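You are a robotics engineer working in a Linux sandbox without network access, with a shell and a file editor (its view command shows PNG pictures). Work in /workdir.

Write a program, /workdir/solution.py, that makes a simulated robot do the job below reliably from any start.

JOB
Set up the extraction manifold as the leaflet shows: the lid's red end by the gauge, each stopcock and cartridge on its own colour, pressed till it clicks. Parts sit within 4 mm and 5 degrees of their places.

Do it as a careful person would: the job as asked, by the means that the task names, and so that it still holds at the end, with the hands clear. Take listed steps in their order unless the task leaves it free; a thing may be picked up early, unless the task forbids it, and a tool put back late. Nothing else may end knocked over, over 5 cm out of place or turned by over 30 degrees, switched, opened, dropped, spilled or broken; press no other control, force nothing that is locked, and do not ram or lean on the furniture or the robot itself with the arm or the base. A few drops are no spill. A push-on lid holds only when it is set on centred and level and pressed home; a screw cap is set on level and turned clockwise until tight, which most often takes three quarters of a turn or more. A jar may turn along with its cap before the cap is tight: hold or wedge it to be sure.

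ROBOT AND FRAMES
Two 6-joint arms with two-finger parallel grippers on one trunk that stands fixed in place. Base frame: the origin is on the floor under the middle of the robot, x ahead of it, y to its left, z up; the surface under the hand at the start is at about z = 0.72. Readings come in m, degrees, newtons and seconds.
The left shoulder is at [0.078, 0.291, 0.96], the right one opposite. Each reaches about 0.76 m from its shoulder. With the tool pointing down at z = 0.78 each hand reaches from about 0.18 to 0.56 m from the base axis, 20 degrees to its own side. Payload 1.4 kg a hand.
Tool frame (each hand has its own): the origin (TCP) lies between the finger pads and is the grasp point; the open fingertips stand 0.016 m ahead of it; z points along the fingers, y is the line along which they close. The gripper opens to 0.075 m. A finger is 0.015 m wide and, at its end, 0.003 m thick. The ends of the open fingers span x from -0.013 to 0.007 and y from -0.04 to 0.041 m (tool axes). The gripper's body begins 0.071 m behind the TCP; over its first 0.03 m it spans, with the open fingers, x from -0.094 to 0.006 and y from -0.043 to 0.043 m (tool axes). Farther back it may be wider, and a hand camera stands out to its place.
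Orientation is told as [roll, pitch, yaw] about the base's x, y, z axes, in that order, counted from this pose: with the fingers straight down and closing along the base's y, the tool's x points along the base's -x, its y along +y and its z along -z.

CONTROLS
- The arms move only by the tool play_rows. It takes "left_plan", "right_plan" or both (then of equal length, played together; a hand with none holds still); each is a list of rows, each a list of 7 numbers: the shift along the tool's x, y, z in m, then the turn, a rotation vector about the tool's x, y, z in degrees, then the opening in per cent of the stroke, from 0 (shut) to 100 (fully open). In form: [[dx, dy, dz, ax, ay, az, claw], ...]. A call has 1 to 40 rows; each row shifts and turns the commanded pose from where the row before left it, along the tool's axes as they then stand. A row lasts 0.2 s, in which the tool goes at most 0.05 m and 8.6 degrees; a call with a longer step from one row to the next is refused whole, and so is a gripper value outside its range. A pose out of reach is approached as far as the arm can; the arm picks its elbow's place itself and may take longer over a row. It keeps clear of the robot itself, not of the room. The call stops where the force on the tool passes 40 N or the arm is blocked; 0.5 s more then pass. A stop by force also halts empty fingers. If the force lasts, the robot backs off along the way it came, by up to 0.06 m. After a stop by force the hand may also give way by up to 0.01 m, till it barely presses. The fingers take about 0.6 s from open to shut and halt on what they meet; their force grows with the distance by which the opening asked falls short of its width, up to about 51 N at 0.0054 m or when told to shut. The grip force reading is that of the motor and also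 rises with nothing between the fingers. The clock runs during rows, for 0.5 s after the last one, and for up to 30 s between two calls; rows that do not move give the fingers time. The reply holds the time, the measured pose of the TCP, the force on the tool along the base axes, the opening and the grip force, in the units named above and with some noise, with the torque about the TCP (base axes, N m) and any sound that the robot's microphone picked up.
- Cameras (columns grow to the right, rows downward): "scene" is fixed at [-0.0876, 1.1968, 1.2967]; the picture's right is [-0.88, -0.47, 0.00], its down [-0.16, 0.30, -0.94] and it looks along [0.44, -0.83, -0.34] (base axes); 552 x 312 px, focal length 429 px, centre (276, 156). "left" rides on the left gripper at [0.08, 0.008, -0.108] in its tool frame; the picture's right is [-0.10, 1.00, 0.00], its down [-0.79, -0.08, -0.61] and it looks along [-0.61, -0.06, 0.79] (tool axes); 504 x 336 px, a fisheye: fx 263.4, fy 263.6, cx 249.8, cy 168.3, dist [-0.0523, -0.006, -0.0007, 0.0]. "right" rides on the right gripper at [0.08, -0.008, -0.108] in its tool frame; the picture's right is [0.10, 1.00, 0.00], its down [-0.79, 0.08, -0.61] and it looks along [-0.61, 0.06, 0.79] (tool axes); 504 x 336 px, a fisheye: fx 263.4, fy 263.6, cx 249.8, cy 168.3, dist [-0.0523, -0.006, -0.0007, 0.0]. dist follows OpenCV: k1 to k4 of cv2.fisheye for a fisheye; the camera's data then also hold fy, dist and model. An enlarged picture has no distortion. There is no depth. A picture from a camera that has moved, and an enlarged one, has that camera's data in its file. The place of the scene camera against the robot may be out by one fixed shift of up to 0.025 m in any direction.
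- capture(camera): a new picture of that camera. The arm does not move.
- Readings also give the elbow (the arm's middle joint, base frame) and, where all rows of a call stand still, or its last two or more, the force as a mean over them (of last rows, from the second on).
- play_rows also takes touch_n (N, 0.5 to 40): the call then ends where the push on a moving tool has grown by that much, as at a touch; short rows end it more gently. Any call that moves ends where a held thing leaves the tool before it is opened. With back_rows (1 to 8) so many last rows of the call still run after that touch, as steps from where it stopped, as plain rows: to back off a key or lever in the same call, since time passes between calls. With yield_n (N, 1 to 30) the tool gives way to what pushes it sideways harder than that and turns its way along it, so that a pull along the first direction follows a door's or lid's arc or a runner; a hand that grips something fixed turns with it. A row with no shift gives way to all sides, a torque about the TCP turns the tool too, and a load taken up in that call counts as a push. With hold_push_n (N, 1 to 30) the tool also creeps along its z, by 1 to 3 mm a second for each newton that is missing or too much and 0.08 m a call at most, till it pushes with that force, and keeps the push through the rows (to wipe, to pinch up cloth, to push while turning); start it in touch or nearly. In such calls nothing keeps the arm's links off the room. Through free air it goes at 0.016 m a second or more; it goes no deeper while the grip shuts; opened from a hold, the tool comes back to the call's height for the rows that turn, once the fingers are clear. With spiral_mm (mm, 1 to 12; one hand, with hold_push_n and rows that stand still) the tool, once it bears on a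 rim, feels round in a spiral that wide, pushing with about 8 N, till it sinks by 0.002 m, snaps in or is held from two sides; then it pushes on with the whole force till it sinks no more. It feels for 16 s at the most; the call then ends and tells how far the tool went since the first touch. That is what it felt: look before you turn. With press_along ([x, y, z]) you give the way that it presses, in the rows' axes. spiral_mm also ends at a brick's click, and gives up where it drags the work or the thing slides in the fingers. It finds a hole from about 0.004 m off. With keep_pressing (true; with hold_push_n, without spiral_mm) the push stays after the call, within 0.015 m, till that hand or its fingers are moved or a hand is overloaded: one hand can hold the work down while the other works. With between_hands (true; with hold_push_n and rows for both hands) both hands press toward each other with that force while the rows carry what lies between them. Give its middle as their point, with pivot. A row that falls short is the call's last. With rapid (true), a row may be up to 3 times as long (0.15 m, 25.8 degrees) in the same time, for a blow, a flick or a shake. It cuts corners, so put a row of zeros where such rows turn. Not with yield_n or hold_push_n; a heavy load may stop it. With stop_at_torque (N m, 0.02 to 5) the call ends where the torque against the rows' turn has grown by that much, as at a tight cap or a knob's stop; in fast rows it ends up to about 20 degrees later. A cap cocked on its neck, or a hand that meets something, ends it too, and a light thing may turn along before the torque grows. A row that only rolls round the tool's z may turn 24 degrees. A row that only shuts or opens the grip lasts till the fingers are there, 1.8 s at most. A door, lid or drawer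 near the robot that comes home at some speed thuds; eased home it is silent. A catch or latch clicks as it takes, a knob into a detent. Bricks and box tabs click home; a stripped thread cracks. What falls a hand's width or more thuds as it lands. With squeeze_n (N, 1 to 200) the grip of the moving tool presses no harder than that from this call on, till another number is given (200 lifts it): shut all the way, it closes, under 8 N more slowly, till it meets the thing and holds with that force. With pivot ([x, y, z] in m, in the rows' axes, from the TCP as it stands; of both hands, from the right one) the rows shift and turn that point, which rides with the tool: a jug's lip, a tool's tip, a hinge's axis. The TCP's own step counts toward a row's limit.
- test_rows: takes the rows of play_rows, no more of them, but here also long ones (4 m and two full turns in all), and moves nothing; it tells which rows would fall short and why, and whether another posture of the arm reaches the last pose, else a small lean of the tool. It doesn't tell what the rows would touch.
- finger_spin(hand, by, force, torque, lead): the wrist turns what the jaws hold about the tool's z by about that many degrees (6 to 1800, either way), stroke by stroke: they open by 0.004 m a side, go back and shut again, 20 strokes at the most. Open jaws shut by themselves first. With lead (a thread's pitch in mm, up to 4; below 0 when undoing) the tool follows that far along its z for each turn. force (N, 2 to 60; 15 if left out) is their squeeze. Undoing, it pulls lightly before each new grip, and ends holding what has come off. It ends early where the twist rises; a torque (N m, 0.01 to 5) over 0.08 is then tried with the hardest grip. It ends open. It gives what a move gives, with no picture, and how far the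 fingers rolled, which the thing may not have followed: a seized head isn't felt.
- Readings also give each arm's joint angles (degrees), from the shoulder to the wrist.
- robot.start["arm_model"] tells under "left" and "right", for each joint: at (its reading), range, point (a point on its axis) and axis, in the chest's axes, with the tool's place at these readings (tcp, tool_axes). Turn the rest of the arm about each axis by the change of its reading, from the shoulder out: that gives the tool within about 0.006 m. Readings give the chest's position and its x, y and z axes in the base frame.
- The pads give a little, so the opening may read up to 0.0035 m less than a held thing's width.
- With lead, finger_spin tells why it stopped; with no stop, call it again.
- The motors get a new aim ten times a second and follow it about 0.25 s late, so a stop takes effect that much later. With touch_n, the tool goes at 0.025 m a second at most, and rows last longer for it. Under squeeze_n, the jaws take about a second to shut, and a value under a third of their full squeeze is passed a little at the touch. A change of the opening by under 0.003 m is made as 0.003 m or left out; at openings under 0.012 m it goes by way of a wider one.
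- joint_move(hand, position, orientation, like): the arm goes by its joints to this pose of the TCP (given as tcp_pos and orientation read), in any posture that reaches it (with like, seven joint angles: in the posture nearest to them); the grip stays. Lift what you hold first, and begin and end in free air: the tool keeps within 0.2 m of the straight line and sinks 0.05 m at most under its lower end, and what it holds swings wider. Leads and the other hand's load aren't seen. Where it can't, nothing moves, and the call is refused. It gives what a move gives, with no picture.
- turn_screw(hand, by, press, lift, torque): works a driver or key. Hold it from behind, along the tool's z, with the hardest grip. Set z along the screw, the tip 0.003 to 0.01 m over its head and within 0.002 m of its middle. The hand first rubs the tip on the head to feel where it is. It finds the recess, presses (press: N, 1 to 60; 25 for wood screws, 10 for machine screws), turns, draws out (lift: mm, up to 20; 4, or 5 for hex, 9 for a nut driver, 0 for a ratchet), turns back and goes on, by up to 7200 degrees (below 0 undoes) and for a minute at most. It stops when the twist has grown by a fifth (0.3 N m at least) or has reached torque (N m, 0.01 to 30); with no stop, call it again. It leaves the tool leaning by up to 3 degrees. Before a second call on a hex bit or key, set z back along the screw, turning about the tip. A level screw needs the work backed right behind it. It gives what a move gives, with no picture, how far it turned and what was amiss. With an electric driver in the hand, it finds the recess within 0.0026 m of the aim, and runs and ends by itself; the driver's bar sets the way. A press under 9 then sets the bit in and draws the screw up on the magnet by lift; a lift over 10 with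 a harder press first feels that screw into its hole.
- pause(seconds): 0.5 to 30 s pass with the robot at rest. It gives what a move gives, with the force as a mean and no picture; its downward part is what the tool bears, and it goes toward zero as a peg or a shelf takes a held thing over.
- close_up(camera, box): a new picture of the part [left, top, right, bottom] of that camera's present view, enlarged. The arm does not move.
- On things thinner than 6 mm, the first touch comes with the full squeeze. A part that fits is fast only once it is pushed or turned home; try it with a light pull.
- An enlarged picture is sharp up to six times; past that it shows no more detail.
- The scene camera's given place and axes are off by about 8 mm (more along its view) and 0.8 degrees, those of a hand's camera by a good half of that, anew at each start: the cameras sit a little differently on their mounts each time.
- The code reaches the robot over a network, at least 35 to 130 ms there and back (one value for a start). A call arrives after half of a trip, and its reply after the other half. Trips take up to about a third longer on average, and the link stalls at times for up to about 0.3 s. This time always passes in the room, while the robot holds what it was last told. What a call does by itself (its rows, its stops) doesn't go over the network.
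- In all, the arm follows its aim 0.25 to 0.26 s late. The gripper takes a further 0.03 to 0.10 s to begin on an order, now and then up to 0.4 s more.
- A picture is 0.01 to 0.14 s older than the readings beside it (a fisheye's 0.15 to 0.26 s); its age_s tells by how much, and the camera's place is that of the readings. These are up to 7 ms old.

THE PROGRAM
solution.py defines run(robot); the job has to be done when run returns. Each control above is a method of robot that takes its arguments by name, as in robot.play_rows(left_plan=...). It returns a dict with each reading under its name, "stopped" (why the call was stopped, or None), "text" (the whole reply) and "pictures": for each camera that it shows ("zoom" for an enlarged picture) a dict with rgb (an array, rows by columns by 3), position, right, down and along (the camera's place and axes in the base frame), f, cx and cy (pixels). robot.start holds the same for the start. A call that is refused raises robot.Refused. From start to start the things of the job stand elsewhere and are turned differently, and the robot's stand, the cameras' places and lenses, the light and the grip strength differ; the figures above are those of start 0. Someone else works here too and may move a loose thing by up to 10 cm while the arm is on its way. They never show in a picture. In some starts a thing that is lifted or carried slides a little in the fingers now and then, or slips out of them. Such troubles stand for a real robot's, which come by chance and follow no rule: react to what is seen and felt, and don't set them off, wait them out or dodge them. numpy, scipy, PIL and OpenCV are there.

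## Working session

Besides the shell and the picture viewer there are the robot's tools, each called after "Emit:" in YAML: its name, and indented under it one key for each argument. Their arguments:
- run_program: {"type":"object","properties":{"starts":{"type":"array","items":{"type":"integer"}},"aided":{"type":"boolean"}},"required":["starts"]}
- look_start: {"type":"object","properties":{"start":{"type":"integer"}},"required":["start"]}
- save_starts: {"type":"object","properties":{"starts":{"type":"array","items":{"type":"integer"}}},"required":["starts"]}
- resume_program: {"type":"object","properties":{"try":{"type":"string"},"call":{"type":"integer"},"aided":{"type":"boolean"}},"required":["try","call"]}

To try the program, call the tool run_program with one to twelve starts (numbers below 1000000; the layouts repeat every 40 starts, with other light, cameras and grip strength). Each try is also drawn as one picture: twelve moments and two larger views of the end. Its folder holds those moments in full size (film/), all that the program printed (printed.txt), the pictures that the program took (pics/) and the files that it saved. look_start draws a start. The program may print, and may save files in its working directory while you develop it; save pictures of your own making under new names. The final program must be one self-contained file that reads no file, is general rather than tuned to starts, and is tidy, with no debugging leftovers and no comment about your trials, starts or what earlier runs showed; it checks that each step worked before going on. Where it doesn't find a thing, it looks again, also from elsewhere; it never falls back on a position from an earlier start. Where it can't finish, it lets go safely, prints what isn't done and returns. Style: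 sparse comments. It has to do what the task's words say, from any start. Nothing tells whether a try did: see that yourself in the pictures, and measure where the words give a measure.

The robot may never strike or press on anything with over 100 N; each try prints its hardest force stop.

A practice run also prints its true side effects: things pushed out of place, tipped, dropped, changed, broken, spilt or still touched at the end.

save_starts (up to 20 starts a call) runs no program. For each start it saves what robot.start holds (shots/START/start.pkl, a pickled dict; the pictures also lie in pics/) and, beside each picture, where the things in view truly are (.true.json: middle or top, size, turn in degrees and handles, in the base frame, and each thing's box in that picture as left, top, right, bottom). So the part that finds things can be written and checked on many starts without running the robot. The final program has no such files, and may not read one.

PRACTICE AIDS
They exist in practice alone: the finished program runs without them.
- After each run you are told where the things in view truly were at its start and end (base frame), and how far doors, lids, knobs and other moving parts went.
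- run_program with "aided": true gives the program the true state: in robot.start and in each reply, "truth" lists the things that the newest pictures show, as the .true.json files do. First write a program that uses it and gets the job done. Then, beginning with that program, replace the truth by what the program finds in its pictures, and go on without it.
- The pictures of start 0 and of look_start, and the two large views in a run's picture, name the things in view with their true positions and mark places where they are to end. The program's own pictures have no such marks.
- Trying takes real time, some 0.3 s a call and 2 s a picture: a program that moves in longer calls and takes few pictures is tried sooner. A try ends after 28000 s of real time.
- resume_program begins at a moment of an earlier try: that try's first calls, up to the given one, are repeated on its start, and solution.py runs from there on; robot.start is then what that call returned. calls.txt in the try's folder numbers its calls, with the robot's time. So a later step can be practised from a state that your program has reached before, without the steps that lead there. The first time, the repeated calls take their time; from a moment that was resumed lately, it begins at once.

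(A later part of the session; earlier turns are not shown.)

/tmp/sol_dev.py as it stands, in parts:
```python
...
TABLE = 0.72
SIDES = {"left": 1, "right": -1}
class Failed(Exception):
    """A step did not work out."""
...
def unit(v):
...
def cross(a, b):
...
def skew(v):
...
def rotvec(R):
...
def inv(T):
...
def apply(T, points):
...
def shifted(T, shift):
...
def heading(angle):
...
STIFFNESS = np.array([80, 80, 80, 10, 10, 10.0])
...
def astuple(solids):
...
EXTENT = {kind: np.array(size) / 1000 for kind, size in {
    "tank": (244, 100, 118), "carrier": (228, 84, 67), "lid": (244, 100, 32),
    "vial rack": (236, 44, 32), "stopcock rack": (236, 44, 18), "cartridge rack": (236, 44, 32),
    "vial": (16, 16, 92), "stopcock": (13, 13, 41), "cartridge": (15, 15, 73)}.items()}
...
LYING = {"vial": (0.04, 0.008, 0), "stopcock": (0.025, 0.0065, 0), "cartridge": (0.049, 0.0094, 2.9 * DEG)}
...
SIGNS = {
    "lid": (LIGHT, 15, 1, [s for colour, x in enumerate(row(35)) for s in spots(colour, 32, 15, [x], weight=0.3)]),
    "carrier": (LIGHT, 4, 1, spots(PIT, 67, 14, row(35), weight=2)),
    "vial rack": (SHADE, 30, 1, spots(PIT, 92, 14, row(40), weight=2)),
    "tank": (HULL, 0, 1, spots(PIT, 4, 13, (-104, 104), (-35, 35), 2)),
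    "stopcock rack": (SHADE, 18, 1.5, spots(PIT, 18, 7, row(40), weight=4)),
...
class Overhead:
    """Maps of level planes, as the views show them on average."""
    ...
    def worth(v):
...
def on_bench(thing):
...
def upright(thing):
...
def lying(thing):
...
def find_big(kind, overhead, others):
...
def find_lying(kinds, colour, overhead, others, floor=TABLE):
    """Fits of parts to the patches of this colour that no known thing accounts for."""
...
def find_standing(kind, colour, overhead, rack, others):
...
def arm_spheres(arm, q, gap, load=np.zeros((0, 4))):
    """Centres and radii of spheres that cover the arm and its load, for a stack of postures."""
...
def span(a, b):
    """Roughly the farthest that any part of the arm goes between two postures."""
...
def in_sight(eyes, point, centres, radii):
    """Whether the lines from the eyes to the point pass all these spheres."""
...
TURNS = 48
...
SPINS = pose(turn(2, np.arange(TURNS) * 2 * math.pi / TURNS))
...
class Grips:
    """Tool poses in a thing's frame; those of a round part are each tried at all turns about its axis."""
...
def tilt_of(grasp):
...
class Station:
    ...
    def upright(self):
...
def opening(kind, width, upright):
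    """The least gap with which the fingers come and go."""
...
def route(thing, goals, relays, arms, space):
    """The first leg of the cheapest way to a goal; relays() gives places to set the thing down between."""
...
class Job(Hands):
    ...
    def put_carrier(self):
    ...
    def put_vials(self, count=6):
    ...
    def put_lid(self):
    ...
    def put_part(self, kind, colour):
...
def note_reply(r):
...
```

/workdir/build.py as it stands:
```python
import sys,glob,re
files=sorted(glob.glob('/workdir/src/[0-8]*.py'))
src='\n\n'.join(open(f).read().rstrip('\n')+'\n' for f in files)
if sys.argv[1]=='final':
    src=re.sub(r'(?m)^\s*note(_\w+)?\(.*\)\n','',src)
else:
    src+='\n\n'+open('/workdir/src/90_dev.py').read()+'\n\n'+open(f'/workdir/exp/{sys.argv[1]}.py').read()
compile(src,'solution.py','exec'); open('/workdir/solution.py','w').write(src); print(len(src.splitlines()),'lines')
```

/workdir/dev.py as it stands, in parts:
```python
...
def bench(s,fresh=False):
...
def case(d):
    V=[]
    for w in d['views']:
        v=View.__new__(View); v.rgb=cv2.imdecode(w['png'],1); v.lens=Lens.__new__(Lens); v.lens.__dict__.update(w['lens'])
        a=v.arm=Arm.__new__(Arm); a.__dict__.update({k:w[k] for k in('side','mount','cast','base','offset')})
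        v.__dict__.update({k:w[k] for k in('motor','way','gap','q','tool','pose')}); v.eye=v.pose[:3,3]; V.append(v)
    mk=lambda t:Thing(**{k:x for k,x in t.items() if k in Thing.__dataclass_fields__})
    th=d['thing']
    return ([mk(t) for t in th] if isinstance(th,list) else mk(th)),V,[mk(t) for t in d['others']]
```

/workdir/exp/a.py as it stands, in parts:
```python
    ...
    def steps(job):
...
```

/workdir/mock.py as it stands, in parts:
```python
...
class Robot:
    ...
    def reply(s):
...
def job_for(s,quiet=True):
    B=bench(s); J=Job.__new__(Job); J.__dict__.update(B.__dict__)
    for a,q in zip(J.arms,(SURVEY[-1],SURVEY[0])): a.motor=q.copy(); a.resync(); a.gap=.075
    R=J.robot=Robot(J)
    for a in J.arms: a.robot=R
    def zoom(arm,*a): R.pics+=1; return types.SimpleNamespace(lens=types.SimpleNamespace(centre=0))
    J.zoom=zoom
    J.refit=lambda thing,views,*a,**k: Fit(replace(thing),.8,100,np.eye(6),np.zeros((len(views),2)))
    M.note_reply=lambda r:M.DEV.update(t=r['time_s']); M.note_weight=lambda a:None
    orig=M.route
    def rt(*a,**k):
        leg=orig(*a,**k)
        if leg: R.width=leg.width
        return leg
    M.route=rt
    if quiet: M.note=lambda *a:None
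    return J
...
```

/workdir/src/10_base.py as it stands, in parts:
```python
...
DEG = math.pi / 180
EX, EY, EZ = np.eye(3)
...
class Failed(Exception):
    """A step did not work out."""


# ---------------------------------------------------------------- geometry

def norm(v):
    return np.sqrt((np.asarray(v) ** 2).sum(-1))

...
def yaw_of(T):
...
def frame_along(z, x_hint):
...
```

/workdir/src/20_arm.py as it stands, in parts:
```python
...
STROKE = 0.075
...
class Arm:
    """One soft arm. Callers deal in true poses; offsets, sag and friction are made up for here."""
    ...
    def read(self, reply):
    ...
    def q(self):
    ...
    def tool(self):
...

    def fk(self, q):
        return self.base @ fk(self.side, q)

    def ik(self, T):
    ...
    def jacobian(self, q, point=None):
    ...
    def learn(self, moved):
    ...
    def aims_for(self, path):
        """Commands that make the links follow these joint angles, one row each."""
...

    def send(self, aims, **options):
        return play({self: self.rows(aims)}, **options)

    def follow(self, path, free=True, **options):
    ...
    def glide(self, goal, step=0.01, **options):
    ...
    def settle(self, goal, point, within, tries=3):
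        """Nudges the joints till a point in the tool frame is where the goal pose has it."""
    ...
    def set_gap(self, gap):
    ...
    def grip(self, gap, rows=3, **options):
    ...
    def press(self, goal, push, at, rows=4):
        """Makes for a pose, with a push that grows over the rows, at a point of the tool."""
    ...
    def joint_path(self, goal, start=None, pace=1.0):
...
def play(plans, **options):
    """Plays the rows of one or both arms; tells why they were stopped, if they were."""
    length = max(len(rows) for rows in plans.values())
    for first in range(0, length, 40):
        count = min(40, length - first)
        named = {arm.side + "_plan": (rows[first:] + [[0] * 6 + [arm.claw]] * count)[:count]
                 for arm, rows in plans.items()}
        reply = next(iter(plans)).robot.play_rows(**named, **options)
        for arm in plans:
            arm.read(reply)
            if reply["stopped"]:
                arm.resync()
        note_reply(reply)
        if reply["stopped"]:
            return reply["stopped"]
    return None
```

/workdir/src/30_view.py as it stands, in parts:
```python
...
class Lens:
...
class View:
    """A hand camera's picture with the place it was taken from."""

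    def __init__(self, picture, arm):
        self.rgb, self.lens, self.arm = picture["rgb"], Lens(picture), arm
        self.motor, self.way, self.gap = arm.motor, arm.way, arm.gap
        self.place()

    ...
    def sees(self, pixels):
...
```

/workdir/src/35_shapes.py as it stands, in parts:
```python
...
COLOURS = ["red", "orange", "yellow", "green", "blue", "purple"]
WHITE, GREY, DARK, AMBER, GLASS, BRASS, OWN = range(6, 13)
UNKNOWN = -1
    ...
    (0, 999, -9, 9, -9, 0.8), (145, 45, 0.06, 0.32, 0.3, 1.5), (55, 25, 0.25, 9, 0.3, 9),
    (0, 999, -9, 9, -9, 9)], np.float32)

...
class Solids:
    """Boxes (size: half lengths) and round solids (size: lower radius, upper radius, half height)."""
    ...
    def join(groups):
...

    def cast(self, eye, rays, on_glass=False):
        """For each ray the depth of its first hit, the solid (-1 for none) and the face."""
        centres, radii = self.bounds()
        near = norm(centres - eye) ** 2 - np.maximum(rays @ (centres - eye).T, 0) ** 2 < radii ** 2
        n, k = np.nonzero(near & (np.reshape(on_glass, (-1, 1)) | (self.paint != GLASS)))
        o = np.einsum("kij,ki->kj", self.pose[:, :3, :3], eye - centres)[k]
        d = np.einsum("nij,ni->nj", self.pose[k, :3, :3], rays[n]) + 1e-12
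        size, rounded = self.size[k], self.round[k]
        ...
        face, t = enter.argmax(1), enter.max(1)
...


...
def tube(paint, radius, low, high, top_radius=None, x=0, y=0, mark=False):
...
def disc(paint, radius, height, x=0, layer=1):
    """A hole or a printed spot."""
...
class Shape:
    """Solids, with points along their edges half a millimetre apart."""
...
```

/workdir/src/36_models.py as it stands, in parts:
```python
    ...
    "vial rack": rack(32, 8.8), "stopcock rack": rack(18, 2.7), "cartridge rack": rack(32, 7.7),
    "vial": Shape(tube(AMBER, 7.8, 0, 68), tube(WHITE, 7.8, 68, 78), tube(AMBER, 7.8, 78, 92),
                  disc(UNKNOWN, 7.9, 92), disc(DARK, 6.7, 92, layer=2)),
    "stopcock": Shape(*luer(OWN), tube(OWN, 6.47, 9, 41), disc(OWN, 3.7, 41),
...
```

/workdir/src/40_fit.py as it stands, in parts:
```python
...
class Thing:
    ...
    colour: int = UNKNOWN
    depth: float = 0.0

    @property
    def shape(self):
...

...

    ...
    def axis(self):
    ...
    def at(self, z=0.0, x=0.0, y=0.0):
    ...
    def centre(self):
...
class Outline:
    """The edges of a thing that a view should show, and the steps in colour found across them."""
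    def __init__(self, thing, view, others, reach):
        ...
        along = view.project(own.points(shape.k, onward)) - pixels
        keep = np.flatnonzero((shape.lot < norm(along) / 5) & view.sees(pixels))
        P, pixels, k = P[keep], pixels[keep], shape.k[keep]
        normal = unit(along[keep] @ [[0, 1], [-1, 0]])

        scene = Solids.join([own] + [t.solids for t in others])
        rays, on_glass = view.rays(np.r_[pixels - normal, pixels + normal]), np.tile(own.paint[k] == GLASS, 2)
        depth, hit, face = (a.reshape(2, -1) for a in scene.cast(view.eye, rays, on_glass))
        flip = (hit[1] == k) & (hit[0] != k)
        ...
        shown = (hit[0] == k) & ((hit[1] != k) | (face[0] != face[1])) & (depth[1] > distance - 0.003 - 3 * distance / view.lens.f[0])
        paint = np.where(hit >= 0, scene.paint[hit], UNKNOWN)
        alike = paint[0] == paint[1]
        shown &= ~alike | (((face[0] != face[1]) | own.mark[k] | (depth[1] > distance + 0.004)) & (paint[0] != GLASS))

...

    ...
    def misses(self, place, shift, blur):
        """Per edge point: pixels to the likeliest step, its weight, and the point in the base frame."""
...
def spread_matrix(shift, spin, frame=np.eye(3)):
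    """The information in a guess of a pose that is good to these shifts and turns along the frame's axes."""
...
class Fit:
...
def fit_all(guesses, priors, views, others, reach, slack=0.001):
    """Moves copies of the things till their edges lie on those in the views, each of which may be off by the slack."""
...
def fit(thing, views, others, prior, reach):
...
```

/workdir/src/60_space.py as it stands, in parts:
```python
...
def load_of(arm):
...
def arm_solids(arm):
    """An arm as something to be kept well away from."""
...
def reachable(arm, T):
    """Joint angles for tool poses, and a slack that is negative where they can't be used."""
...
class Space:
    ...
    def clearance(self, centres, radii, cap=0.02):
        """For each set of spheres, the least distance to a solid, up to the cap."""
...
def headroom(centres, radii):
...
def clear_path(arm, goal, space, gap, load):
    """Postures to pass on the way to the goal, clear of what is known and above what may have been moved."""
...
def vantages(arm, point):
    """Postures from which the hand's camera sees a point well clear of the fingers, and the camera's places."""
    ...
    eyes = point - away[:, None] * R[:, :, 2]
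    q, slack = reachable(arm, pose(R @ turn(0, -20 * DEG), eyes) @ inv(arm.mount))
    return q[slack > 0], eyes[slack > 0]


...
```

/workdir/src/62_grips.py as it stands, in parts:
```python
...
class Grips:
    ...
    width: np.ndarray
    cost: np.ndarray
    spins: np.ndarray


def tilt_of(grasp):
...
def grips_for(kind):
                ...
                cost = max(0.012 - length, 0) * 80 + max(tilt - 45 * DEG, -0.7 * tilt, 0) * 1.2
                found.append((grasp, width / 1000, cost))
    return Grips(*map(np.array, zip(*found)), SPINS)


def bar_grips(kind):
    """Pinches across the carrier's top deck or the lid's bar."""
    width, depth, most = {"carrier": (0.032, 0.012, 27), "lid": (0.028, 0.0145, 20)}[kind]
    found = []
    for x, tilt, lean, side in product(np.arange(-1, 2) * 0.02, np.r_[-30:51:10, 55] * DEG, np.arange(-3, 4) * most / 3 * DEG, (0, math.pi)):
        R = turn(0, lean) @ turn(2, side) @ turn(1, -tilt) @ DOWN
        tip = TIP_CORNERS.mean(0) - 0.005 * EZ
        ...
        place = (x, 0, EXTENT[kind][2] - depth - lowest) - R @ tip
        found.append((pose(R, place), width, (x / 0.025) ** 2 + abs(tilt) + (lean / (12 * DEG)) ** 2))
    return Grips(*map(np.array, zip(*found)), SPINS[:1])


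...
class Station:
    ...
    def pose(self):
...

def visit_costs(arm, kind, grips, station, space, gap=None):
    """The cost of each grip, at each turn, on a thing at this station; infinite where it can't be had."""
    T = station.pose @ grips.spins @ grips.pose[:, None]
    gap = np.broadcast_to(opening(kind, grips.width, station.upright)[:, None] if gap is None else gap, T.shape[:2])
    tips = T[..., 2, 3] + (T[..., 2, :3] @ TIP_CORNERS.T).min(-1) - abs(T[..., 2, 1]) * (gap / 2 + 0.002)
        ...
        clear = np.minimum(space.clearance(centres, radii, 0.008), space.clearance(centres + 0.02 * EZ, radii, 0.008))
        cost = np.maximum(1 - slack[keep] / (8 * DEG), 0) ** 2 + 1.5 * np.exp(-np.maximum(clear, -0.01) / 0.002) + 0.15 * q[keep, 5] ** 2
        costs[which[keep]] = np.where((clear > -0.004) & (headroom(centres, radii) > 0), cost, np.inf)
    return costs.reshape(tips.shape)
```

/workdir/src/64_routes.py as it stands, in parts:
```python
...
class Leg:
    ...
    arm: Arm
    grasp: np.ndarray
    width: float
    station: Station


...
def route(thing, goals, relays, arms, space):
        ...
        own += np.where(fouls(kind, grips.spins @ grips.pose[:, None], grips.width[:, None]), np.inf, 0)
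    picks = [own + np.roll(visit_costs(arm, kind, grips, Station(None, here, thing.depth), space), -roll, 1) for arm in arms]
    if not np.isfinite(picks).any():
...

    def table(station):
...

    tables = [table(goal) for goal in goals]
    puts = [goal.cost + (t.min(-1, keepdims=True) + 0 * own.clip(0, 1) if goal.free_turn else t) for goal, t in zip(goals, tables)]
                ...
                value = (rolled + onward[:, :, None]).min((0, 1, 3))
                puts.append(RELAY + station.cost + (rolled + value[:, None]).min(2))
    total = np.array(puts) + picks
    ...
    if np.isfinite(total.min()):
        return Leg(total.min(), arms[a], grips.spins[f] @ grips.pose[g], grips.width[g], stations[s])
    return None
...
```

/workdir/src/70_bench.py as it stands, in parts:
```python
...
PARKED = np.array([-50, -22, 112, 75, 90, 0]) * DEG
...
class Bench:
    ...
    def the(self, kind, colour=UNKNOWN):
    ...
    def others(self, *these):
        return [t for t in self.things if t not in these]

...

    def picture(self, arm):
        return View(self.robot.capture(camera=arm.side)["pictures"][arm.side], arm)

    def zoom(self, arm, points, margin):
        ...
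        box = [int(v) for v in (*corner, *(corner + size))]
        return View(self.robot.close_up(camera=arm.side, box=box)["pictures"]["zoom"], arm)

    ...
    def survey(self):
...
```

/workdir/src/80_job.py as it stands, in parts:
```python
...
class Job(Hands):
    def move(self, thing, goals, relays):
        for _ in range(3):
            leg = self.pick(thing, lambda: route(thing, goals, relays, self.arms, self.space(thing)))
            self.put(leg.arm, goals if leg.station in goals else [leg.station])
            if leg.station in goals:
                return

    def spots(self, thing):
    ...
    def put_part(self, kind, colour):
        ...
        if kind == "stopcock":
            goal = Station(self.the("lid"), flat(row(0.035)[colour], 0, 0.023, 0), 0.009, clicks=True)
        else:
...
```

```bash
cd /workdir; python3 - <<'E'
def sub(f,a,b):
    s=open(f).read(); assert s.count(a)==1,(f,a,s.count(a)); open(f,'w').write(s.replace(a,b))
sub('src/36_models.py','''Shape(tube(AMBER, 7.8, 0, 68), tube(WHITE, 7.8, 68, 78), tube(AMBER, 7.8, 78, 92),
                  disc(UNKNOWN, 7.9, 92), disc(DARK, 6.7, 92, layer=2)),''','''Shape(tube(GLOSS, 7.8, 0, 74), tube(WHITE, 7.8, 74, 82), tube(AMBER, 7.8, 82, 92),
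                  disc(UNKNOWN, 7.82, 92), disc(DARK, 6.7, 92, layer=2)),''')
sub('src/35_shapes.py','''WHITE, GREY, DARK, AMBER, GLASS, BRASS, OWN = range(6, 13)''','''WHITE, GREY, DARK, AMBER, GLASS, BRASS, GLOSS, OWN = range(6, 14)''')
sub('src/35_shapes.py','''    (0, 999, -9, 9, -9, 9)], np''','''    (0, 999, -9, 9, -9, 9), (0, 999, -9, 9, -9, 9)], np''')
# glass hides what lies behind it
sub('src/35_shapes.py','''    def cast(self, eye, rays, on_glass=False):''','''    def cast(self, eye, rays):''')
sub('src/35_shapes.py','''np.nonzero(near & (np.reshape(on_glass, (-1, 1)) | (self.paint != GLASS)))''','''np.nonzero(near)''')
sub('src/40_fit.py','''        scene = Solids.join([own] + [t.solids for t in others])
        rays, on_glass = view.rays(np.r_[pixels - normal, pixels + normal]), np.tile(own.paint[k] == GLASS, 2)
        depth, hit, face = (a.reshape(2, -1) for a in scene.cast(view.eye, rays, on_glass))''','''        scene = Solids.join([own] + [t.hull if t.kind == "tank" else t.solids for t in others])
        depth, hit, face = (a.reshape(2, -1) for a in scene.cast(view.eye, view.rays(np.r_[pixels - normal, pixels + normal])))''')
sub('src/40_fit.py','''        paint = np.where(hit >= 0, scene.paint[hit], UNKNOWN)
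''','''        paint = np.where((hit < 0) | (hit >= len(own)) & (scene.paint[hit] == GLASS), UNKNOWN, scene.paint[hit])
''')
sub('src/40_fit.py','''        keep = np.flatnonzero((shape.lot < norm(along) / 5) & view.sees(pixels))
''','''        keep = np.flatnonzero((shape.lot < norm(along) / 5) & view.sees(pixels))
        keep = keep[in_sight(P[keep], view.eye, *view.other_arm)]
''')
sub('src/30_view.py','''    def __init__(self, picture, arm):
        self.rgb, self.lens, self.arm = picture["rgb"], Lens(picture), arm
''','''    def __init__(self, picture, arm, other_arm=(np.zeros((0, 3)), np.zeros(0))):
        self.rgb, self.lens, self.arm, self.other_arm = picture["rgb"], Lens(picture), arm, other_arm
''')
sub('src/70_bench.py','''        return View(self.robot.capture(camera=arm.side)["pictures"][arm.side], arm)''','''        return self.view(self.robot.capture(camera=arm.side)["pictures"][arm.side], arm)''')
sub('src/70_bench.py','''        return View(self.robot.close_up(camera=arm.side, box=box)["pictures"]["zoom"], arm)''','''        return self.view(self.robot.close_up(camera=arm.side, box=box)["pictures"]["zoom"], arm)''')
sub('src/70_bench.py','''    def picture(self, arm):''','''    def view(self, picture, arm):
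        other = self.other(arm)
        centres, radii = arm_spheres(other, other.q[None], other.gap)
        return View(picture, arm, (centres[0], radii + 0.001))

    def picture(self, arm):''')
sub('dev.py',"v.eye=v.pose[:3,3]; V.append(v)","v.eye=v.pose[:3,3]; v.other_arm=w.get('other_arm',(np.zeros((0,3)),np.zeros(0))); V.append(v)")
# leaning pinches square up
sub('src/62_grips.py','''    cost: np.ndarray
    spins: np.ndarray
''','''    cost: np.ndarray
    becomes: np.ndarray
    spins: np.ndarray
''')
sub('src/62_grips.py','''found.append((grasp, width / 1000, cost))''','''found.append((grasp, width / 1000, cost, len(found)))''')
sub('src/62_grips.py','''    """Pinches across the carrier's top deck or the lid's bar."""''','''    """Pinches across the carrier's top deck or the lid's bar; one that leans becomes square as the fingers shut."""''')
sub('src/62_grips.py','''    width, depth, most = {"carrier": (0.032, 0.012, 27), "lid": (0.028, 0.0145, 20)}[kind]''','''    width, depth = {"carrier": (0.032, 0.012), "lid": (0.028, 0.0145)}[kind]''')
sub('src/62_grips.py','''    for x, tilt, lean, side in product(np.arange(-1, 2) * 0.02, np.r_[-30:51:10, 55] * DEG, np.arange(-3, 4) * most / 3 * DEG, (0, math.pi)):
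''','''    for x, tilt, side, k in product(np.arange(-1, 2) * 0.02, np.r_[-30:51:10, 55] * DEG, (0, math.pi), range(-3, 4)):
        lean = 6 * k * DEG
''')
sub('src/62_grips.py','''(lean / (12 * DEG)) ** 2))''','''(lean / (12 * DEG)) ** 2, len(found) - k))''')
sub('src/62_grips.py','''def visit_costs(arm, kind, grips, station, space, gap=None):''','''def visit_costs(arm, kind, grips, station, space, per_metre=0.0):''')
sub('src/62_grips.py','''[:, None] if gap is None else gap, T''','''[:, None], T''')
sub('src/62_grips.py','''+ 0.15 * q[keep, 5] ** 2
''','''
        cost += 0.15 * q[keep, 5] ** 2 + per_metre * span(q[keep], arm.q)
''')
sub('src/62_grips.py',"0.002) \n","0.002)\n")
sub('src/64_routes.py','''thing.depth), space), -roll, 1)''','''thing.depth), space, 0.3), -roll, 1)''')
sub('src/64_routes.py','''    tables = [table(goal) for goal in goals]''','''    tables = [table(goal)[:, grips.becomes] for goal in goals]''')
sub('src/64_routes.py','''(rolled + value[:, None]).min(2))''','''(rolled + value[:, None]).min(2)[:, grips.becomes])''')
sub('src/64_routes.py','''    grasp: np.ndarray
    width''','''    grasp: np.ndarray
    hold: np.ndarray
    width''')
sub('src/64_routes.py','''grips.spins[f] @ grips.pose[g], grips''','''*(grips.spins[f] @ grips.pose[[g, grips.becomes[g]]]), grips''')
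sub('src/20_arm.py','''    def send(self, aims, **options):
''','''    def send(self, aims, **options):
        note_aims(self, aims)
''')
sub('src/20_arm.py','''        note_reply(reply)
        if reply["stopped"]:
            return reply["stopped"]''','''        note_reply(reply, plans)
        for arm in plans:
            if arm.held and ("left the tool" in reply["text"] or arm.claw == 0 and arm.gap < arm.width - 0.005):
                raise Dropped(arm)
        if reply["stopped"]:
            return reply["stopped"]''')
sub('src/10_base.py','''    """A step did not work out."""
''','''    """A step did not work out."""


class Dropped(Failed):
    def __init__(self, arm):
        super().__init__(f"the {arm.held.kind} left the fingers")
''')
E
grep -n "GLASS" src/*.py | cut -c1-170; rm /tmp/bench*.pkl; cat > t44.py <<'E'
from dev import *
for s in range(12):
    t0=time.process_time(); B=bench(s,True)
    print(s,len(B.things),' '.join(f"{t.kind[:4]}({1000*t.centre[0]:.0f},{1000*t.centre[1]:.0f},{yaw_of(t.pose)/DEG:.1f})" for t in B.things[:4]),[round(yaw_of(frame_along(t.axis,EZ).T@t.pose[:3,:3])/DEG) for t in B.things if t.kind=='stopcock' and t.axis[2]<.5],round(time.process_time()-t0))
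E
python3 t44.py
```

```text
src/35_shapes.py:4:WHITE, GREY, DARK, AMBER, GLASS, BRASS, GLOSS, OWN = range(6, 14)
src/36_models.py:17:    "tank": Shape(box(GLASS, 242.5, 99.5, 3, 115.5), *FITTINGS,
src/36_models.py:34:    "tank": Solids.join([*FITTINGS, *(box(GLASS, 244, 5, 0, 118, y=y) for y in (-47.5, 47.5)),
src/36_models.py:35:                         *(box(GLASS, 5, 100, 0, 118, x) for x in (-119.5, 119.5))]),
src/40_fit.py:60:        paint = np.where((hit < 0) | (hit >= len(own)) & (scene.paint[hit] == GLASS), UNKNOWN, scene.paint[hit])
src/40_fit.py:62:        shown &= ~alike | (((face[0] != face[1]) | own.mark[k] | (depth[1] > distance + 0.004)) & (paint[0] != GLASS))
src/40_fit.py:81:        suits = likeness(np.where(inner == GLASS, UNKNOWN, inner), inside) * likeness(outer, outside)
src/40_fit.py:82:        coloured = (inner >= 0) & (inner < WHITE) | (inner == GLASS) | (inner == BRASS)
src/40_fit.py:84:        suits *= (inside[..., 2] < outside[..., 2]) | ~np.isin(inner, (DARK, AMBER, GLASS)) | np.isin(outer, (DARK, AMBER))
src/50_find.py:65:            return self.map(GLASS, 4) * self.map(GLASS, 110)
0 24 lid(631,-125,140.1) carr(524,353,82.6) vial(330,347,101.2) tank(518,142,0.4) [35, 31, 32, 33, 34] 12
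1 24 lid(685,-15,-91.1) carr(564,493,104.9) vial(406,461,72.6) tank(471,174,179.4) [31, 27, 31, 24, -7, -8] 12
2 24 lid(637,-185,-167.8) carr(545,435,87.5) vial(397,374,120.4) tank(418,144,175.3) [32, 29, 31, 35] 11
3 24 lid(650,-84,-9.4) carr(560,510,88.6) vial(430,545,84.6) tank(437,224,160.3) [31, 36, 28, 30, 0, -1] 13
4 24 lid(648,-150,4.2) carr(542,471,75.9) vial(377,401,72.7) tank(453,143,176.9) [-5, -28, 30, 33, -5] 13
5 24 lid(627,-175,-69.5) carr(590,521,103.2) vial(437,406,73.6) tank(479,191,-7.8) [-9, 34, 26, 33, -9] 11
6 24 lid(646,-208,-99.1) carr(577,394,96.5) vial(407,343,101.7) tank(543,101,90.0) [29, -7, 33, -24] 10
7 24 lid(641,-112,-154.1) carr(539,443,85.3) vial(397,454,88.9) tank(440,226,1.7) [25, 4, -28, 30] 9
8 24 lid(684,-394,-85.1) carr(548,318,15.4) vial(366,203,90.4) tank(573,-44,94.0) [32, 30, 34, 30, -13] 10
9 24 lid(679,-361,91.9) carr(535,223,100.6) vial(287,209,88.4) tank(508,-55,-88.7) [-28, 4, -164, -16, -11] 10
10 24 lid(606,-98,-52.9) carr(529,531,90.5) vial(398,539,79.3) tank(432,241,-174.4) [28, 20, 27, 23, 22] 10
11 24 lid(627,-99,-110.9) carr(588,514,78.7) vial(370,455,62.5) tank(467,165,-179.7) [35, 31, 32, 32] 9
```

```bash
cd /workdir; cat > src/72_eyes.py <<'E'
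# ---------------------------------------------------------------- moving the arms, and looking again

GOOD = {"tank": 0.3, "carrier": 0.5, "lid": 0.5, "vial": 0.35, "stopcock": 0.42, "cartridge": 0.42}
LOOKOUTS = np.array([(x, y, TABLE) for x in (0.35, 0.57) for y in (-0.46, -0.22, 0.02, 0.26, 0.5)])


class Missing(Failed):
    def __init__(self, thing):
        super().__init__(f"the {thing.kind} is not where it was")
        thing.lost = True


def resting(thing):
    return on_bench(thing) if thing.kind not in LYING else upright(thing) if thing.axis[2] > 0.7 else lying(thing)


def rolls(thing):
    """The thing at each turn about its axis that looks different."""
    return [replace(thing, pose=thing.pose @ spin) for spin in SPINS[::6 if thing.kind == "stopcock" else TURNS]]


class Eyes(Bench):
    def travel(self, arm, goal, gap=None):
        """Takes the arm through free air to these joint angles."""
        other, load = self.other(arm), load_of(arm)
        widest = max(arm.gap, gap or 0)
        straight = arm_spheres(arm, np.linspace(arm.q, goal, 12), widest, load)
        if not other.held and span(other.q, PARKED) > 0.03 and Space(arm_solids(other)).clearance(*straight, 0.03).min() < 0.025:
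            self.park(other)
        path = []
        for q in clear_path(arm, goal, self.space(arm.held, arm=arm), widest, load):
            if not path or span(path[-1], q) > 0:
                path += arm.joint_path(q, path[-1] if path else None, 0.8) + [q]
        note("travel", arm.side, len(path), goal / DEG)
        aims, before = arm.aims_for(path + [goal]), arm.motor
        rows = arm.rows(aims[:len(aims) // 2])
        if gap:
            arm.set_gap(gap)
        if play({arm: rows + arm.rows(aims[len(aims) // 2:])}):
            raise Failed("the arm was stopped on its way")
        if not arm.weight:
            arm.learn((arm.motor - before) * arm.way > 0.5 * DEG)
        note("arrived", (arm.q - goal) / DEG)

    def park(self, arm):
        self.travel(arm, PARKED)

    def watch(self, arms, point, worth):
        """Takes one of these empty hands to the worthiest place from which its camera sees the point."""
        choices = []
        for arm in arms:
            other, camera = self.other(arm), arm.tool @ arm.mount
            q, eyes = vantages(arm, point)
            if unit(apply(inv(camera), point)) @ (0, -0.3, 0.95) > 0.95:
                q, eyes = np.r_[q, [arm.q]], np.r_[eyes, [camera[:3, 3]]]
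            score = worth(eyes - point) - 0.3 * span(q, arm.q) + 0.15 * (span(q, arm.q) == 0)
            centres, radii = arm_spheres(other, other.q[None], other.gap)
            order = np.argsort(-score)
            order = order[in_sight(eyes[order], point, centres[0], radii + 0.006)][:200]
            if len(order):
                spheres = arm_spheres(arm, q[order], STROKE)
                free = (self.space(other.held, arm=arm).clearance(*spheres, 0.04) > 0.035) & (headroom(*spheres) > 0.12)
                choices += [(score[k], arm, q[k]) for k in order[free][:1]]
        if not choices:
            return None
        score, arm, q = max(choices, key=lambda choice: choice[0])
        note("watch", arm.side, score)
        if span(q, arm.q) > 0:
            self.travel(arm, q, STROKE)
        return arm

    def refit(self, thing, views, prior, reach, label):
        """The best fit of the thing, whatever its turn about its axis."""
        found = max((fit(g, views, self.others(thing), prior, reach) for g in rolls(thing)), key=lambda f: f.quality)
        note_fit(label, [thing], [found], views, self.others(thing))
        return found

    def spot(self, arm, thing):
        """Checks a resting thing's pose from where the hand is."""
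        views = [self.zoom(arm, thing.corners, 0.012)]
        for reach in 0.003, 0.008:
            found = self.refit(thing, views, resting(thing), reach, "spot")
            if found.quality > GOOD[thing.kind]:
                thing.pose = found.thing.pose
                return
        raise Missing(thing)

    def search(self, thing):
        """Looks for a lost thing: where it last was, then all over the bench."""
        last = thing.centre * (1, 1, 0) + TABLE * EZ
        for point in [last, *sorted(LOOKOUTS, key=lambda p: norm(p - last))]:
            views = []
            for angle in np.array([0, 120, 240]) * DEG:
                aside = heading(angle + math.atan2(point[1], point[0]))
                arm = self.watch(self.arms, point + 0.05 * aside, lambda way: -norm(way - 0.1 * aside - 0.3 * EZ) * 6)
                if arm:
                    views.append(self.picture(arm))
            half = 0.15 + EXTENT[thing.kind][0] / 2
            found = views and self.recognise(thing, Overhead(views, (point[:2] - half, point[:2] + half)))
            note_fit("search", [thing], [found or Fit(thing, 0, 0, np.eye(6))], views, self.others(thing))
            if found and found.quality > GOOD[thing.kind]:
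                thing.pose, thing.depth, thing.lost = found.thing.pose, found.thing.depth, False
                return
        raise Failed(f"the {thing.kind} is nowhere to be seen")

    def recognise(self, thing, overhead):
        others = self.others(thing)
        if thing.kind in SIGNS:
            return find_big(thing.kind, overhead, [t for t in others if t.kind in SIGNS])
        fits = find_lying([thing.kind], thing.colour, overhead, others)
        fits += find_standing(thing.kind, thing.colour, overhead, self.the(thing.kind + " rack"), others)
        return max((f for f in fits if all(norm(t.centre - f.thing.centre) > 0.01 for t in others)), key=lambda f: f.quality, default=None)
E
cat > src/75_hands.py <<'E'
# ---------------------------------------------------------------- picking and putting

SQUEEZE = {"carrier": 200, "lid": 200, "vial": 200, "stopcock": 200, "cartridge": 200}
WEIGHT = {"carrier": 2.8, "lid": 2.7}


def in_hand(arm, loose=1.0):
    """A held thing lies midway between the pads, and may have slid or swung along them."""
    prior = spread_matrix((0.003 * loose, 0.0005, 0.003 * loose), (0.02, 0.08 * loose, 0.02), arm.tool[:3, :3])
    if arm.held.kind == "stopcock":
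        spin = np.outer(*[np.r_[0, 0, 0, arm.held.axis]] * 2)
        prior = (np.eye(6) - spin) @ prior @ (np.eye(6) - spin) + spin / 0.2 ** 2
    lever = np.eye(6)
    lever[:3, 3:] = -skew(arm.tool[:3, 3] + 0.008 * arm.tool[:3, 2] - arm.held.centre)
    return lever.T @ prior @ lever


def nearly_known(thing):
    return spread_matrix((0.002, 0.002, 0.001), (0.004, 0.004, 0.01))


class Hands(Eyes):
    def check_hold(self, arm):
        thing = arm.held
        views = [self.zoom(arm, thing.corners, 0.008)]
        for reach in 0.003, 0.008:
            found = self.refit(thing, views, in_hand(arm), reach, "hold")
            if found.quality > GOOD[thing.kind]:
                arm.hold(thing, found.thing.pose)
                return

    def pick(self, thing, plan):
        """Takes the thing by the grip that plan() gives once it has been seen from close by."""
        seen_by = None
        for _ in range(4):
            leg = plan()
            if not leg:
                raise Failed(f"no grip for the {thing.kind}")
            arm, goal = leg.arm, thing.pose @ leg.grasp
            note("leg", arm.side, leg.cost, tilt_of(leg.grasp) / DEG, 1000 * leg.grasp[:3, 3], leg.grasp[2, 1], leg.width, leg.station.pose[:3, 3])
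            gaps = opening(thing.kind, leg.width, thing.axis[2] > 0.7) + np.arange(0, 0.011, 0.002)
            room = self.space(thing).clearance(*arm_spheres(arm, np.tile(arm.ik(goal)[0], (len(gaps), 1)), gaps))
            gap = gaps[np.minimum(room, (gaps - gaps[0]) / 2 + 0.001).argmax()]
            heights = np.array([0.05, 0.04, 0.03, 0.02] if thing.kind in LYING else [0.07, 0.05, 0.035, 0.02])
            above, slack = reachable(arm, shifted(goal, heights[:, None] * EZ))
            hover = above[np.argmax(slack > -2 * DEG)]
            fresh = seen_by is arm and span(arm.q, hover) < 0.1
            if not fresh or span(arm.q, hover) > 0.02:
                self.travel(arm, hover, gap + 0.008)
            if fresh:
                break
            self.spot(arm, thing)
            seen_by = arm
        else:
            raise Failed(f"no steady grip for the {thing.kind}")
        arm.set_gap(gap)
        ready, pads = shifted(goal, 0.02 * EZ), (0, 0, 0.01)
        arm.glide(ready)
        arm.settle(ready, pads, 0.0015)
        arm.glide(goal, 0.006)
        arm.settle(goal, pads, 0.0015, 2)
        arm.grip(0, 6, squeeze_n=SQUEEZE[thing.kind])
        note("shut", arm.gap, arm.reply[arm.side + "_gripper_force"], 1000 * apply(inv(goal), arm.tool[:3, 3]))
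        place = arm.tool @ inv(leg.hold)
        slid = np.outer(arm.tool[:3, 1], arm.tool[:3, 1])
        arm.width, arm.weight = leg.width, WEIGHT.get(thing.kind, 0.0)
        arm.hold(thing, shifted(place, (np.eye(3) - slid) @ (goal[:3, 3] - arm.tool[:3, 3])))
        arm.glide(shifted(goal, (thing.depth + 0.018) * EZ), 0.006)
        note_weight(arm)
        self.check_hold(arm)
        return leg

    def best_seat(self, arm, stations):
        """The station, turned if it may be, that suits the grip best."""
        thing, options = arm.held, []
        space = self.space(thing)
        for station in stations:
            spins = SPINS if thing.kind in LYING and station.free_turn else SPINS[:1]
            costs = visit_costs(arm, thing.kind, Grips(arm.grasp[None], np.array([arm.width]), 0, 0, spins), station, space)[0]
            options.append((costs.min() + station.cost, replace(station, local=station.local @ spins[costs.argmin()])))
        cost, station = min(options, key=lambda option: option[0])
        note("seat", cost, yaw_of(station.local) / DEG, station.drop)
        if not np.isfinite(cost):
            raise Failed(f"the {thing.kind} can't be put there with this grip")
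        return station

    def sight(self, arm, station, helper):
        """Measures the held thing and what it goes into in the same pictures."""
        thing, host = arm.held, station.host
        points = np.r_[thing.corners, [apply(station.pose, station.depth * EZ)]]
        views = [self.zoom(a, points, 0.012) for a in (helper, arm) if a]
        fits = fit_all([thing, host], [in_hand(arm), nearly_known(host)], views, self.others(thing, host), 0.003, 0.005)
        note_fit("sight", [thing, host], fits, views, self.others(thing, host))
        if fits[0].quality > 0.3:
            arm.hold(thing, fits[0].thing.pose)
        if fits[1].quality > 0.3:
            host.pose = fits[1].thing.pose

    def put(self, arm, stations):
        thing = arm.held
        station = self.best_seat(arm, stations)
        self.travel(arm, arm.ik(arm.tool_for(station, station.lift))[0])
        helper = None
        if station.host:
            mouth = apply(station.pose, station.depth * EZ)
            own = unit(((arm.tool @ arm.mount)[:3, 3] - mouth) * (1, 1, 0))
            helper = self.watch([self.other(arm)], mouth + 0.015 * EZ, lambda way: abs(cross(unit(way), own)[:, 2]) - 1.5 * norm(way) - 2 * abs(unit(way)[:, 2] - 0.55))
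            self.sight(arm, station, helper)
        self.insert(arm, station, helper)
        self.release(arm, station)

    def insert(self, arm, station, helper):
        thing = arm.held

        def miss():
            return thing.at() - station.pose[:3, 3]

        for attempt in range(4):
            ready = station.depth + 0.005
            arm.glide(arm.tool_for(station, ready), 0.005)
            arm.settle(arm.tool_for(station, ready), arm.tip, 0.0007)
            if station.depth:
                self.sight(arm, station, helper)
                note("miss", 1000 * miss(), rotvec(thing.pose[:3, :3] @ station.pose[:3, :3].T) / DEG)
                arm.settle(arm.tool_for(station, ready), arm.tip, 0.0007)
            arm.glide(arm.tool_for(station, max(station.depth - 0.007, -0.002)), 0.003, free=False)
            note("entered", attempt, 1000 * (miss() - station.depth * EZ), arm.force)
            if not station.depth or miss()[2] < station.depth - 0.003:
                break
            self.sight(arm, station, helper)
            note("blocked", 1000 * (miss() - station.depth * EZ))
        else:
            raise Failed(f"the {thing.kind} did not go in")
        if station.depth > 0.012:
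            arm.glide(arm.tool_for(station, 0.004), 0.006, free=False)
            note("down", 1000 * miss(), arm.force)
        if not station.drop:
            for force in (0, 6, 12, 18, 24, 30) if station.clicks else (0, 4):
                arm.press(arm.tool_for(station, -0.001), -force * EZ, arm.tip, 3)
                note("press", force, 1000 * miss(), arm.force)
                if "click" in arm.reply["text"].lower():
                    break
            arm.weight = 0.0
            arm.press(arm.tool_for(station, 0), 0 * EZ, arm.tip, 3)
            note("eased", 1000 * miss(), arm.force)

    def release(self, arm, station):
        thing = arm.held
        gap = opening(thing.kind, arm.width, station.upright) + 0.002
        arm.held, arm.weight = None, 0.0
        thing.pose, thing.depth = shifted(station.pose, -station.drop * EZ), station.depth + station.drop
        arm.grip(gap, 4)
        arm.glide(shifted(arm.tool, max(station.lift, 0.03) * EZ), 0.008, free=False)
        found = self.refit(thing, [self.zoom(arm, thing.corners, 0.015)], resting(thing), 0.003, "after")
        if found.quality > GOOD[thing.kind] and thing.kind not in LYING:
            thing.pose = found.thing.pose

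    def recover(self):
        """After a mishap: hands that have lost their load open and rise."""
        for arm in self.arms:
            if arm.held and arm.gap < arm.width - 0.005 or arm.held and "left the tool" in arm.reply["text"]:
                arm.held.lost, arm.held, arm.weight = True, None, 0.0
                arm.grip(0.04, 4)
E
python3 - <<'E'
def sub(f,a,b):
    s=open(f).read(); assert s.count(a)==1,(f,a,s.count(a)); open(f,'w').write(s.replace(a,b))
sub('src/40_fit.py','''    depth: float = 0.0
''','''    depth: float = 0.0
    lost: bool = False
''')
sub('src/70_bench.py','if t not in these]','if t not in these and not t.lost]')
sub('src/20_arm.py','''    def fk(self, q):''','''    def hold(self, thing, place):
        self.held, thing.pose, self.grasp = thing, place, inv(place) @ self.tool

    @property
    def tip(self):
        """The held thing's lower end in the tool frame."""
        return inv(self.grasp)[:3, 3]

    def tool_for(self, station, height):
        return shifted(station.pose, height * EZ) @ self.grasp

    def fk(self, q):''')
sub('src/60_space.py','-20 * DEG','-17 * DEG')
sub('src/80_job.py','''        for _ in range(3):
            leg = self.pick(thing, lambda: route(thing, goals, relays, self.arms, self.space(thing)))
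            self.put(leg.arm, goals if leg.station in goals else [leg.station])
            if leg.station in goals:
                return
''','''        for _ in range(7):
            try:
                if thing.lost:
                    self.search(thing)
                leg = self.pick(thing, lambda: route(thing, goals, relays, self.arms, self.space(thing)))
                self.put(leg.arm, goals if leg.station in goals else [leg.station])
                if leg.station in goals:
                    note_checkpoint(self, thing.kind)
                    return
            except (Dropped, Missing) as trouble:
                note("TROUBLE", trouble, thing.centre)
                self.recover()
        raise Failed("too many tries")
''')
sub('src/80_job.py','0.023, 0), 0.009, clicks=True)','0.023, 0), 0.009, free_turn=False, clicks=True)')
E
cat > src/90_dev.py <<'E'
import pickle, time, traceback, glob, sys
np.set_printoptions(precision=2, suppress=True, linewidth=200)
DEV = dict(n=0, t=0.0, keys=None, calls=0, aims=None, log=None, last=[])


def note(*a):
    line = " ".join([f"[{DEV['t']:.0f}]"] + [f"{x:.4g}" if isinstance(x, (float, np.floating)) else str(x) for x in a])
    DEV['last'] = DEV['last'][-1:] + [line]
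    print(line, file=DEV['log'] or sys.stdout, flush=True)


def note_aims(arm, aims):
    DEV['aims'] = dict(aim0=arm.aim, motor0=arm.motor, aims=np.array(aims), who=sys._getframe(2).f_code.co_name)


def note_reply(r, plans):
    DEV['t'] = r['time_s']
    if DEV['keys'] is None:
        DEV['keys'] = {l.split(':')[0] for l in r['text'].splitlines()} | {s + '_mean force' for s in SIDES}
    for l in r['text'].splitlines():
        if l.split(':')[0] not in DEV['keys']:
            note("SAYS", l)
    with open("moves.pkl", "ab") as f:
        for arm in plans:
            pickle.dump(dict(DEV['aims'] or {}, t=DEV['t'], side=arm.side, aim=arm.aim, motor=arm.motor, way=arm.way, weight=arm.weight, force=arm.force,
                             lead=arm.lead(arm.motor, arm.way), held=arm.held and arm.held.kind, stopped=r['stopped']), f)
    DEV['aims'] = None


def note_weight(arm):
    J = arm.jacobian(arm.motor)[2] / STIFFNESS
    miss = arm.aim - arm.motor - arm.lead(arm.motor, arm.way)
    note("weight", arm.weight + J @ miss / (J @ J), miss / DEG, arm.force)


def overlay(view, things, others, im=None):
    im = view.rgb.copy()
    things = things if isinstance(things, list) else [things]
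    for thing in things:
        o = Outline(thing, view, others + [t for t in things if t is not thing], 0.002)
        if len(o.k):
            for p, s in zip(o.pixels, o.misses(thing.pose, 0, 2 + 0.00015 * o.scale)[1]):
                cv2.circle(im, np.round(p * 8).astype(int), 7, (0, 255, 255) if s > 0.3 else (255, 0, 255), -1, cv2.LINE_AA, 3)
    return im


def note_shifts(shifts):
    DEV['shifts'] = shifts.copy()


def note_fit(label, things, fits, views, others):
    DEV['n'] += 1
    n = DEV['n']
    shifts = DEV['shifts'] if label == "sight" else np.zeros((len(views), 2))
    for thing, found in zip(things, fits):
        new = found.thing
        note(f"fit{n}", label, thing.kind, f"q{found.quality:.2f} n{found.count}", 1000 * (new.centre - thing.centre),
             rotvec(new.pose[:3, :3] @ thing.pose[:3, :3].T) / DEG, "sd", 1000 * np.sqrt(np.diag(found.cov)[:3]),
             *(["shift", shifts[0] / views[0].lens.f[0] * 1000] if len(views) == 2 and thing is things[0] else []))
    data = []
    for i, v in enumerate(views):
        v.lens.centre = v.lens.centre + shifts[i]
        cv2.imwrite(f"f{n:03d}_{label}{i}.jpg", overlay(v, [f.thing for f in fits], others)[..., ::-1], [1, 85])
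        v.lens.centre = v.lens.centre - shifts[i]
        data.append(dict(png=cv2.imencode(".png", v.rgb, [16, 1])[1], lens=vars(v.lens).copy(), side=v.arm.side, motor=v.motor, way=v.way, gap=v.gap, other_arm=v.other_arm,
                         q=v.q, tool=v.tool, pose=v.pose, mount=v.arm.mount, cast=v.arm.cast, base=v.arm.base, offset=v.arm.offset))
    with open("fits.pkl", "ab") as f:
        pickle.dump(dict(n=n, label=label, thing=[vars(t) for t in things], found=[f.thing.pose for f in fits], q=[f.quality for f in fits],
                         views=data, others=[vars(t) for t in others]), f)


class Counted:
    def __init__(self, robot):
        self.robot, self.start, self.Refused = robot, robot.start, robot.Refused

    def __getattr__(self, name):
        def call(**k):
            DEV['calls'] += 1
            r = getattr(self.robot, name)(**k)
            DEV['stamp'] = r.get('time_s', DEV.get('stamp'))
            return r
        return call


def note_checkpoint(job, label):
    r = job.robot.pause(seconds=0.5)
    for a in job.arms:
        a.read(r)
    state = dict(things=[vars(t) for t in job.things], posts=[astuple(p) for p in job.posts], time=r['time_s'], calls=DEV['calls'],
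                 arms=[{k: vars(v) if k == 'lens' else job.things.index(v) if k == 'held' and v else v for k, v in vars(a).items() if k not in ('robot', 'reply')} for a in job.arms],
                 extra={k: v for k, v in vars(job).items() if k not in ('things', 'posts', 'arms', 'robot')})
    pickle.dump(state, open(f"cp_{r['time_s']:.1f}.pkl", "wb"))
    note("CHECKPOINT", label, "call", DEV['calls'])


def restore(robot):
    s = sorted(glob.glob(f"/workdir/runs/*_start{start_number()}*/cp_{robot.start['time_s']:.1f}.pkl"))[-1]
    state = pickle.load(open(s, "rb"))
    job = Job.__new__(Job)
    job.__dict__.update(state['extra'])
    job.robot, job.things, job.posts, job.arms = robot, [Thing(**t) for t in state['things']], [Solids(*p) for p in state['posts']], []
    for d in state['arms']:
        a = Arm.__new__(Arm)
        a.__dict__.update(d, robot=robot, lens=Lens.__new__(Lens), held=None if d['held'] is None else job.things[d['held']])
        a.lens.__dict__.update(d['lens'])
        a.read(robot.start)
        job.arms.append(a)
    DEV['calls'] = state['calls']
    return job


def start_number():
    import re
    return int(re.search(r"start(\d+)", os.getcwd()).group(1))


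def dev_run(robot, steps):
    DEV['log'] = open("log.txt", "w")
    robot = Counted(robot)
    try:
        if robot.start['time_s'] > 1:
            job = restore(robot)
        else:
            job = Job(robot)
            job.survey()
            note("things", len(job.things))
            note_checkpoint(job, "survey")
        steps(job)
    except Exception as e:
        traceback.print_exc(file=DEV['log'])
        print("EXC", repr(e), "after", DEV['last'][-1][:100])
    note("cpu", time.process_time())
E
python3 - <<'E'
s=open('/workdir/mock.py').read()
s=s.replace("J.refit=lambda thing,views,*a,**k: Fit(replace(thing),.8,100,np.eye(6),np.zeros((len(views),2)))","M.fit_all=lambda things,*a,**k: [Fit(replace(t),.8,100,np.eye(6)) for t in things]; M.note_fit=M.note_checkpoint=lambda *a:None")
s=s.replace("M.note_reply=lambda r:","M.note_reply=lambda r,p:")
s=s.replace("    orig=M.route\n","    orig=route\n")
open('/workdir/mock.py','w').write(s)
E
python3 mock.py 0 2>&1 | grep "leg\|==\|Err\|line\|seat"
cat > t47.py <<'E'
from mock import *
for s in range(12):
    J=job_for(s); out=[]
    M.note=lambda *a: out.append(f"{a[1][0]}{a[2]:.1f} t{a[3]:.0f} l{np.arcsin(a[5])/DEG:.0f} z{a[7][2]:.3f}") if a[0]=='leg' else None
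    for f in (J.put_carrier,J.put_lid):
        try: f()
        except Failed as e: out.append(str(e))
        out.append('|')
        for a in J.arms: a.held=None
    print(s,' ; '.join(out[i] for i in range(len(out)) if i+1>=len(out) or out[i][4:]!=out[i+1][4:]))
E
python3 t47.py
```

```text
[0] leg left 1.132 20 [-5.41  0.   71.92] 0 0.032 [0.52 0.14 0.73]
[4] leg left 0.9431 20 [-5.41  0.   71.92] 0 0.032 [0.52 0.14 0.73]
[11] seat 0.2639 0 0
[46] == vial
[46] leg left 0.1817 -0 [ 0.57  2.13 93.  ] 0 0.016 [0.43 0.14 0.73]
[49] leg left 0.07771 -0 [ 0.57  2.13 93.  ] 0 0.016 [0.43 0.14 0.73]
[57] seat 0.02749 82.5 0
[84] leg right 5.69 50 [ 9.55 -0.   32.  ] 0 0.028 [0.47 0.14 0.84]
[90] leg right 5.472 50 [ 9.55 -0.   32.  ] 0 0.028 [0.47 0.14 0.84]
[97] seat 0.5952 -90 0
[125] leg left 0.8839 20 [-5.41  0.   34.42] 0 0.028 [0.52 0.14 0.83]
[139] leg left 0.6642 10 [-3.63  0.   34.21] 0 0.028 [0.52 0.14 0.83]
[148] seat 0.2243 0 0
[168] == stopcock 3
[168] leg left 0.5657 30 [-10.5   -1.38  43.53] 0 0.013 [0.54 0.14 0.85]
[179] leg left 0.4225 30 [-10.5   -1.38  43.53] 0 0.013 [0.54 0.14 0.85]
[186] seat 0.05796 0 0
[207] == cartridge 3
[207] leg right 2.279 90 [ 8.5   2.28 26.  ] 0 0.015 [0.54 0.14 0.88]
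[213] leg right 2.147 90 [ 8.5   2.28 26.  ] 0 0.015 [0.54 0.14 0.88]
[220] seat 0.02751 -120 0
0 l0.9 t20 l0 z0.729 ; | ; r5.5 t50 l0 z0.838 ; l0.9 t20 l0 z0.829 ; l0.7 t10 l0 z0.829 ; |
1 l1.2 t10 l-6 z0.729 ; | ; no grip for the lid ; |
2 l0.7 t10 l0 z0.729 ; | ; r1.9 t40 l0 z0.829 ; |
3 l1.1 t20 l-6 z0.729 ; | ; r5.6 t50 l0 z0.838 ; l0.5 t-0 l0 z0.829 ; |
4 l0.8 t20 l0 z0.729 ; | ; r4.6 t40 l0 z0.838 ; l0.2 t-0 l0 z0.829 ; |
5 l2.8 t20 l-12 z0.729 ; | ; r7.2 t40 l18 z0.838 ; l0.3 t-0 l0 z0.829 ; |
6 l4.0 t40 l12 z0.729 ; | ; r6.5 t40 l-12 z0.720 ; l1.0 t-20 l0 z0.829 ; |
7 l0.6 t10 l0 z0.729 ; | ; r4.9 t40 l0 z0.838 ; l0.5 t-0 l0 z0.829 ; |
8 l8.3 t10 l0 z0.720 ; l4.9 t55 l0 z0.739 ; | ; no grip for the lid ; |
9 l2.9 t40 l0 z0.729 ; | ; no grip for the lid ; |
10 l1.0 t10 l-6 z0.729 ; l0.9 t20 l0 z0.729 ; | ; l5.4 t50 l0 z0.838 ; l0.6 t-0 l0 z0.829 ; |
11 l1.8 t20 l-12 z0.729 ; | ; r2.2 t50 l0 z0.829 ; |
```

```bash
cd /workdir; cat > exp/a.py <<'E'
def run(robot):
    s = start_number()
    def steps(job):
        if s in (0, 2):
            job.put_carrier()
            job.put_vials(2)
        job.put_lid()
        for c in (3, 4, 5):
            part = job.the("stopcock", c)
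            if part.axis[2] > 0.7:
                job.put_part("stopcock", c)
                job.put_part("cartridge", c)
    dev_run(robot, steps)
E
python3 build.py a
```

```text
2133 lines
```

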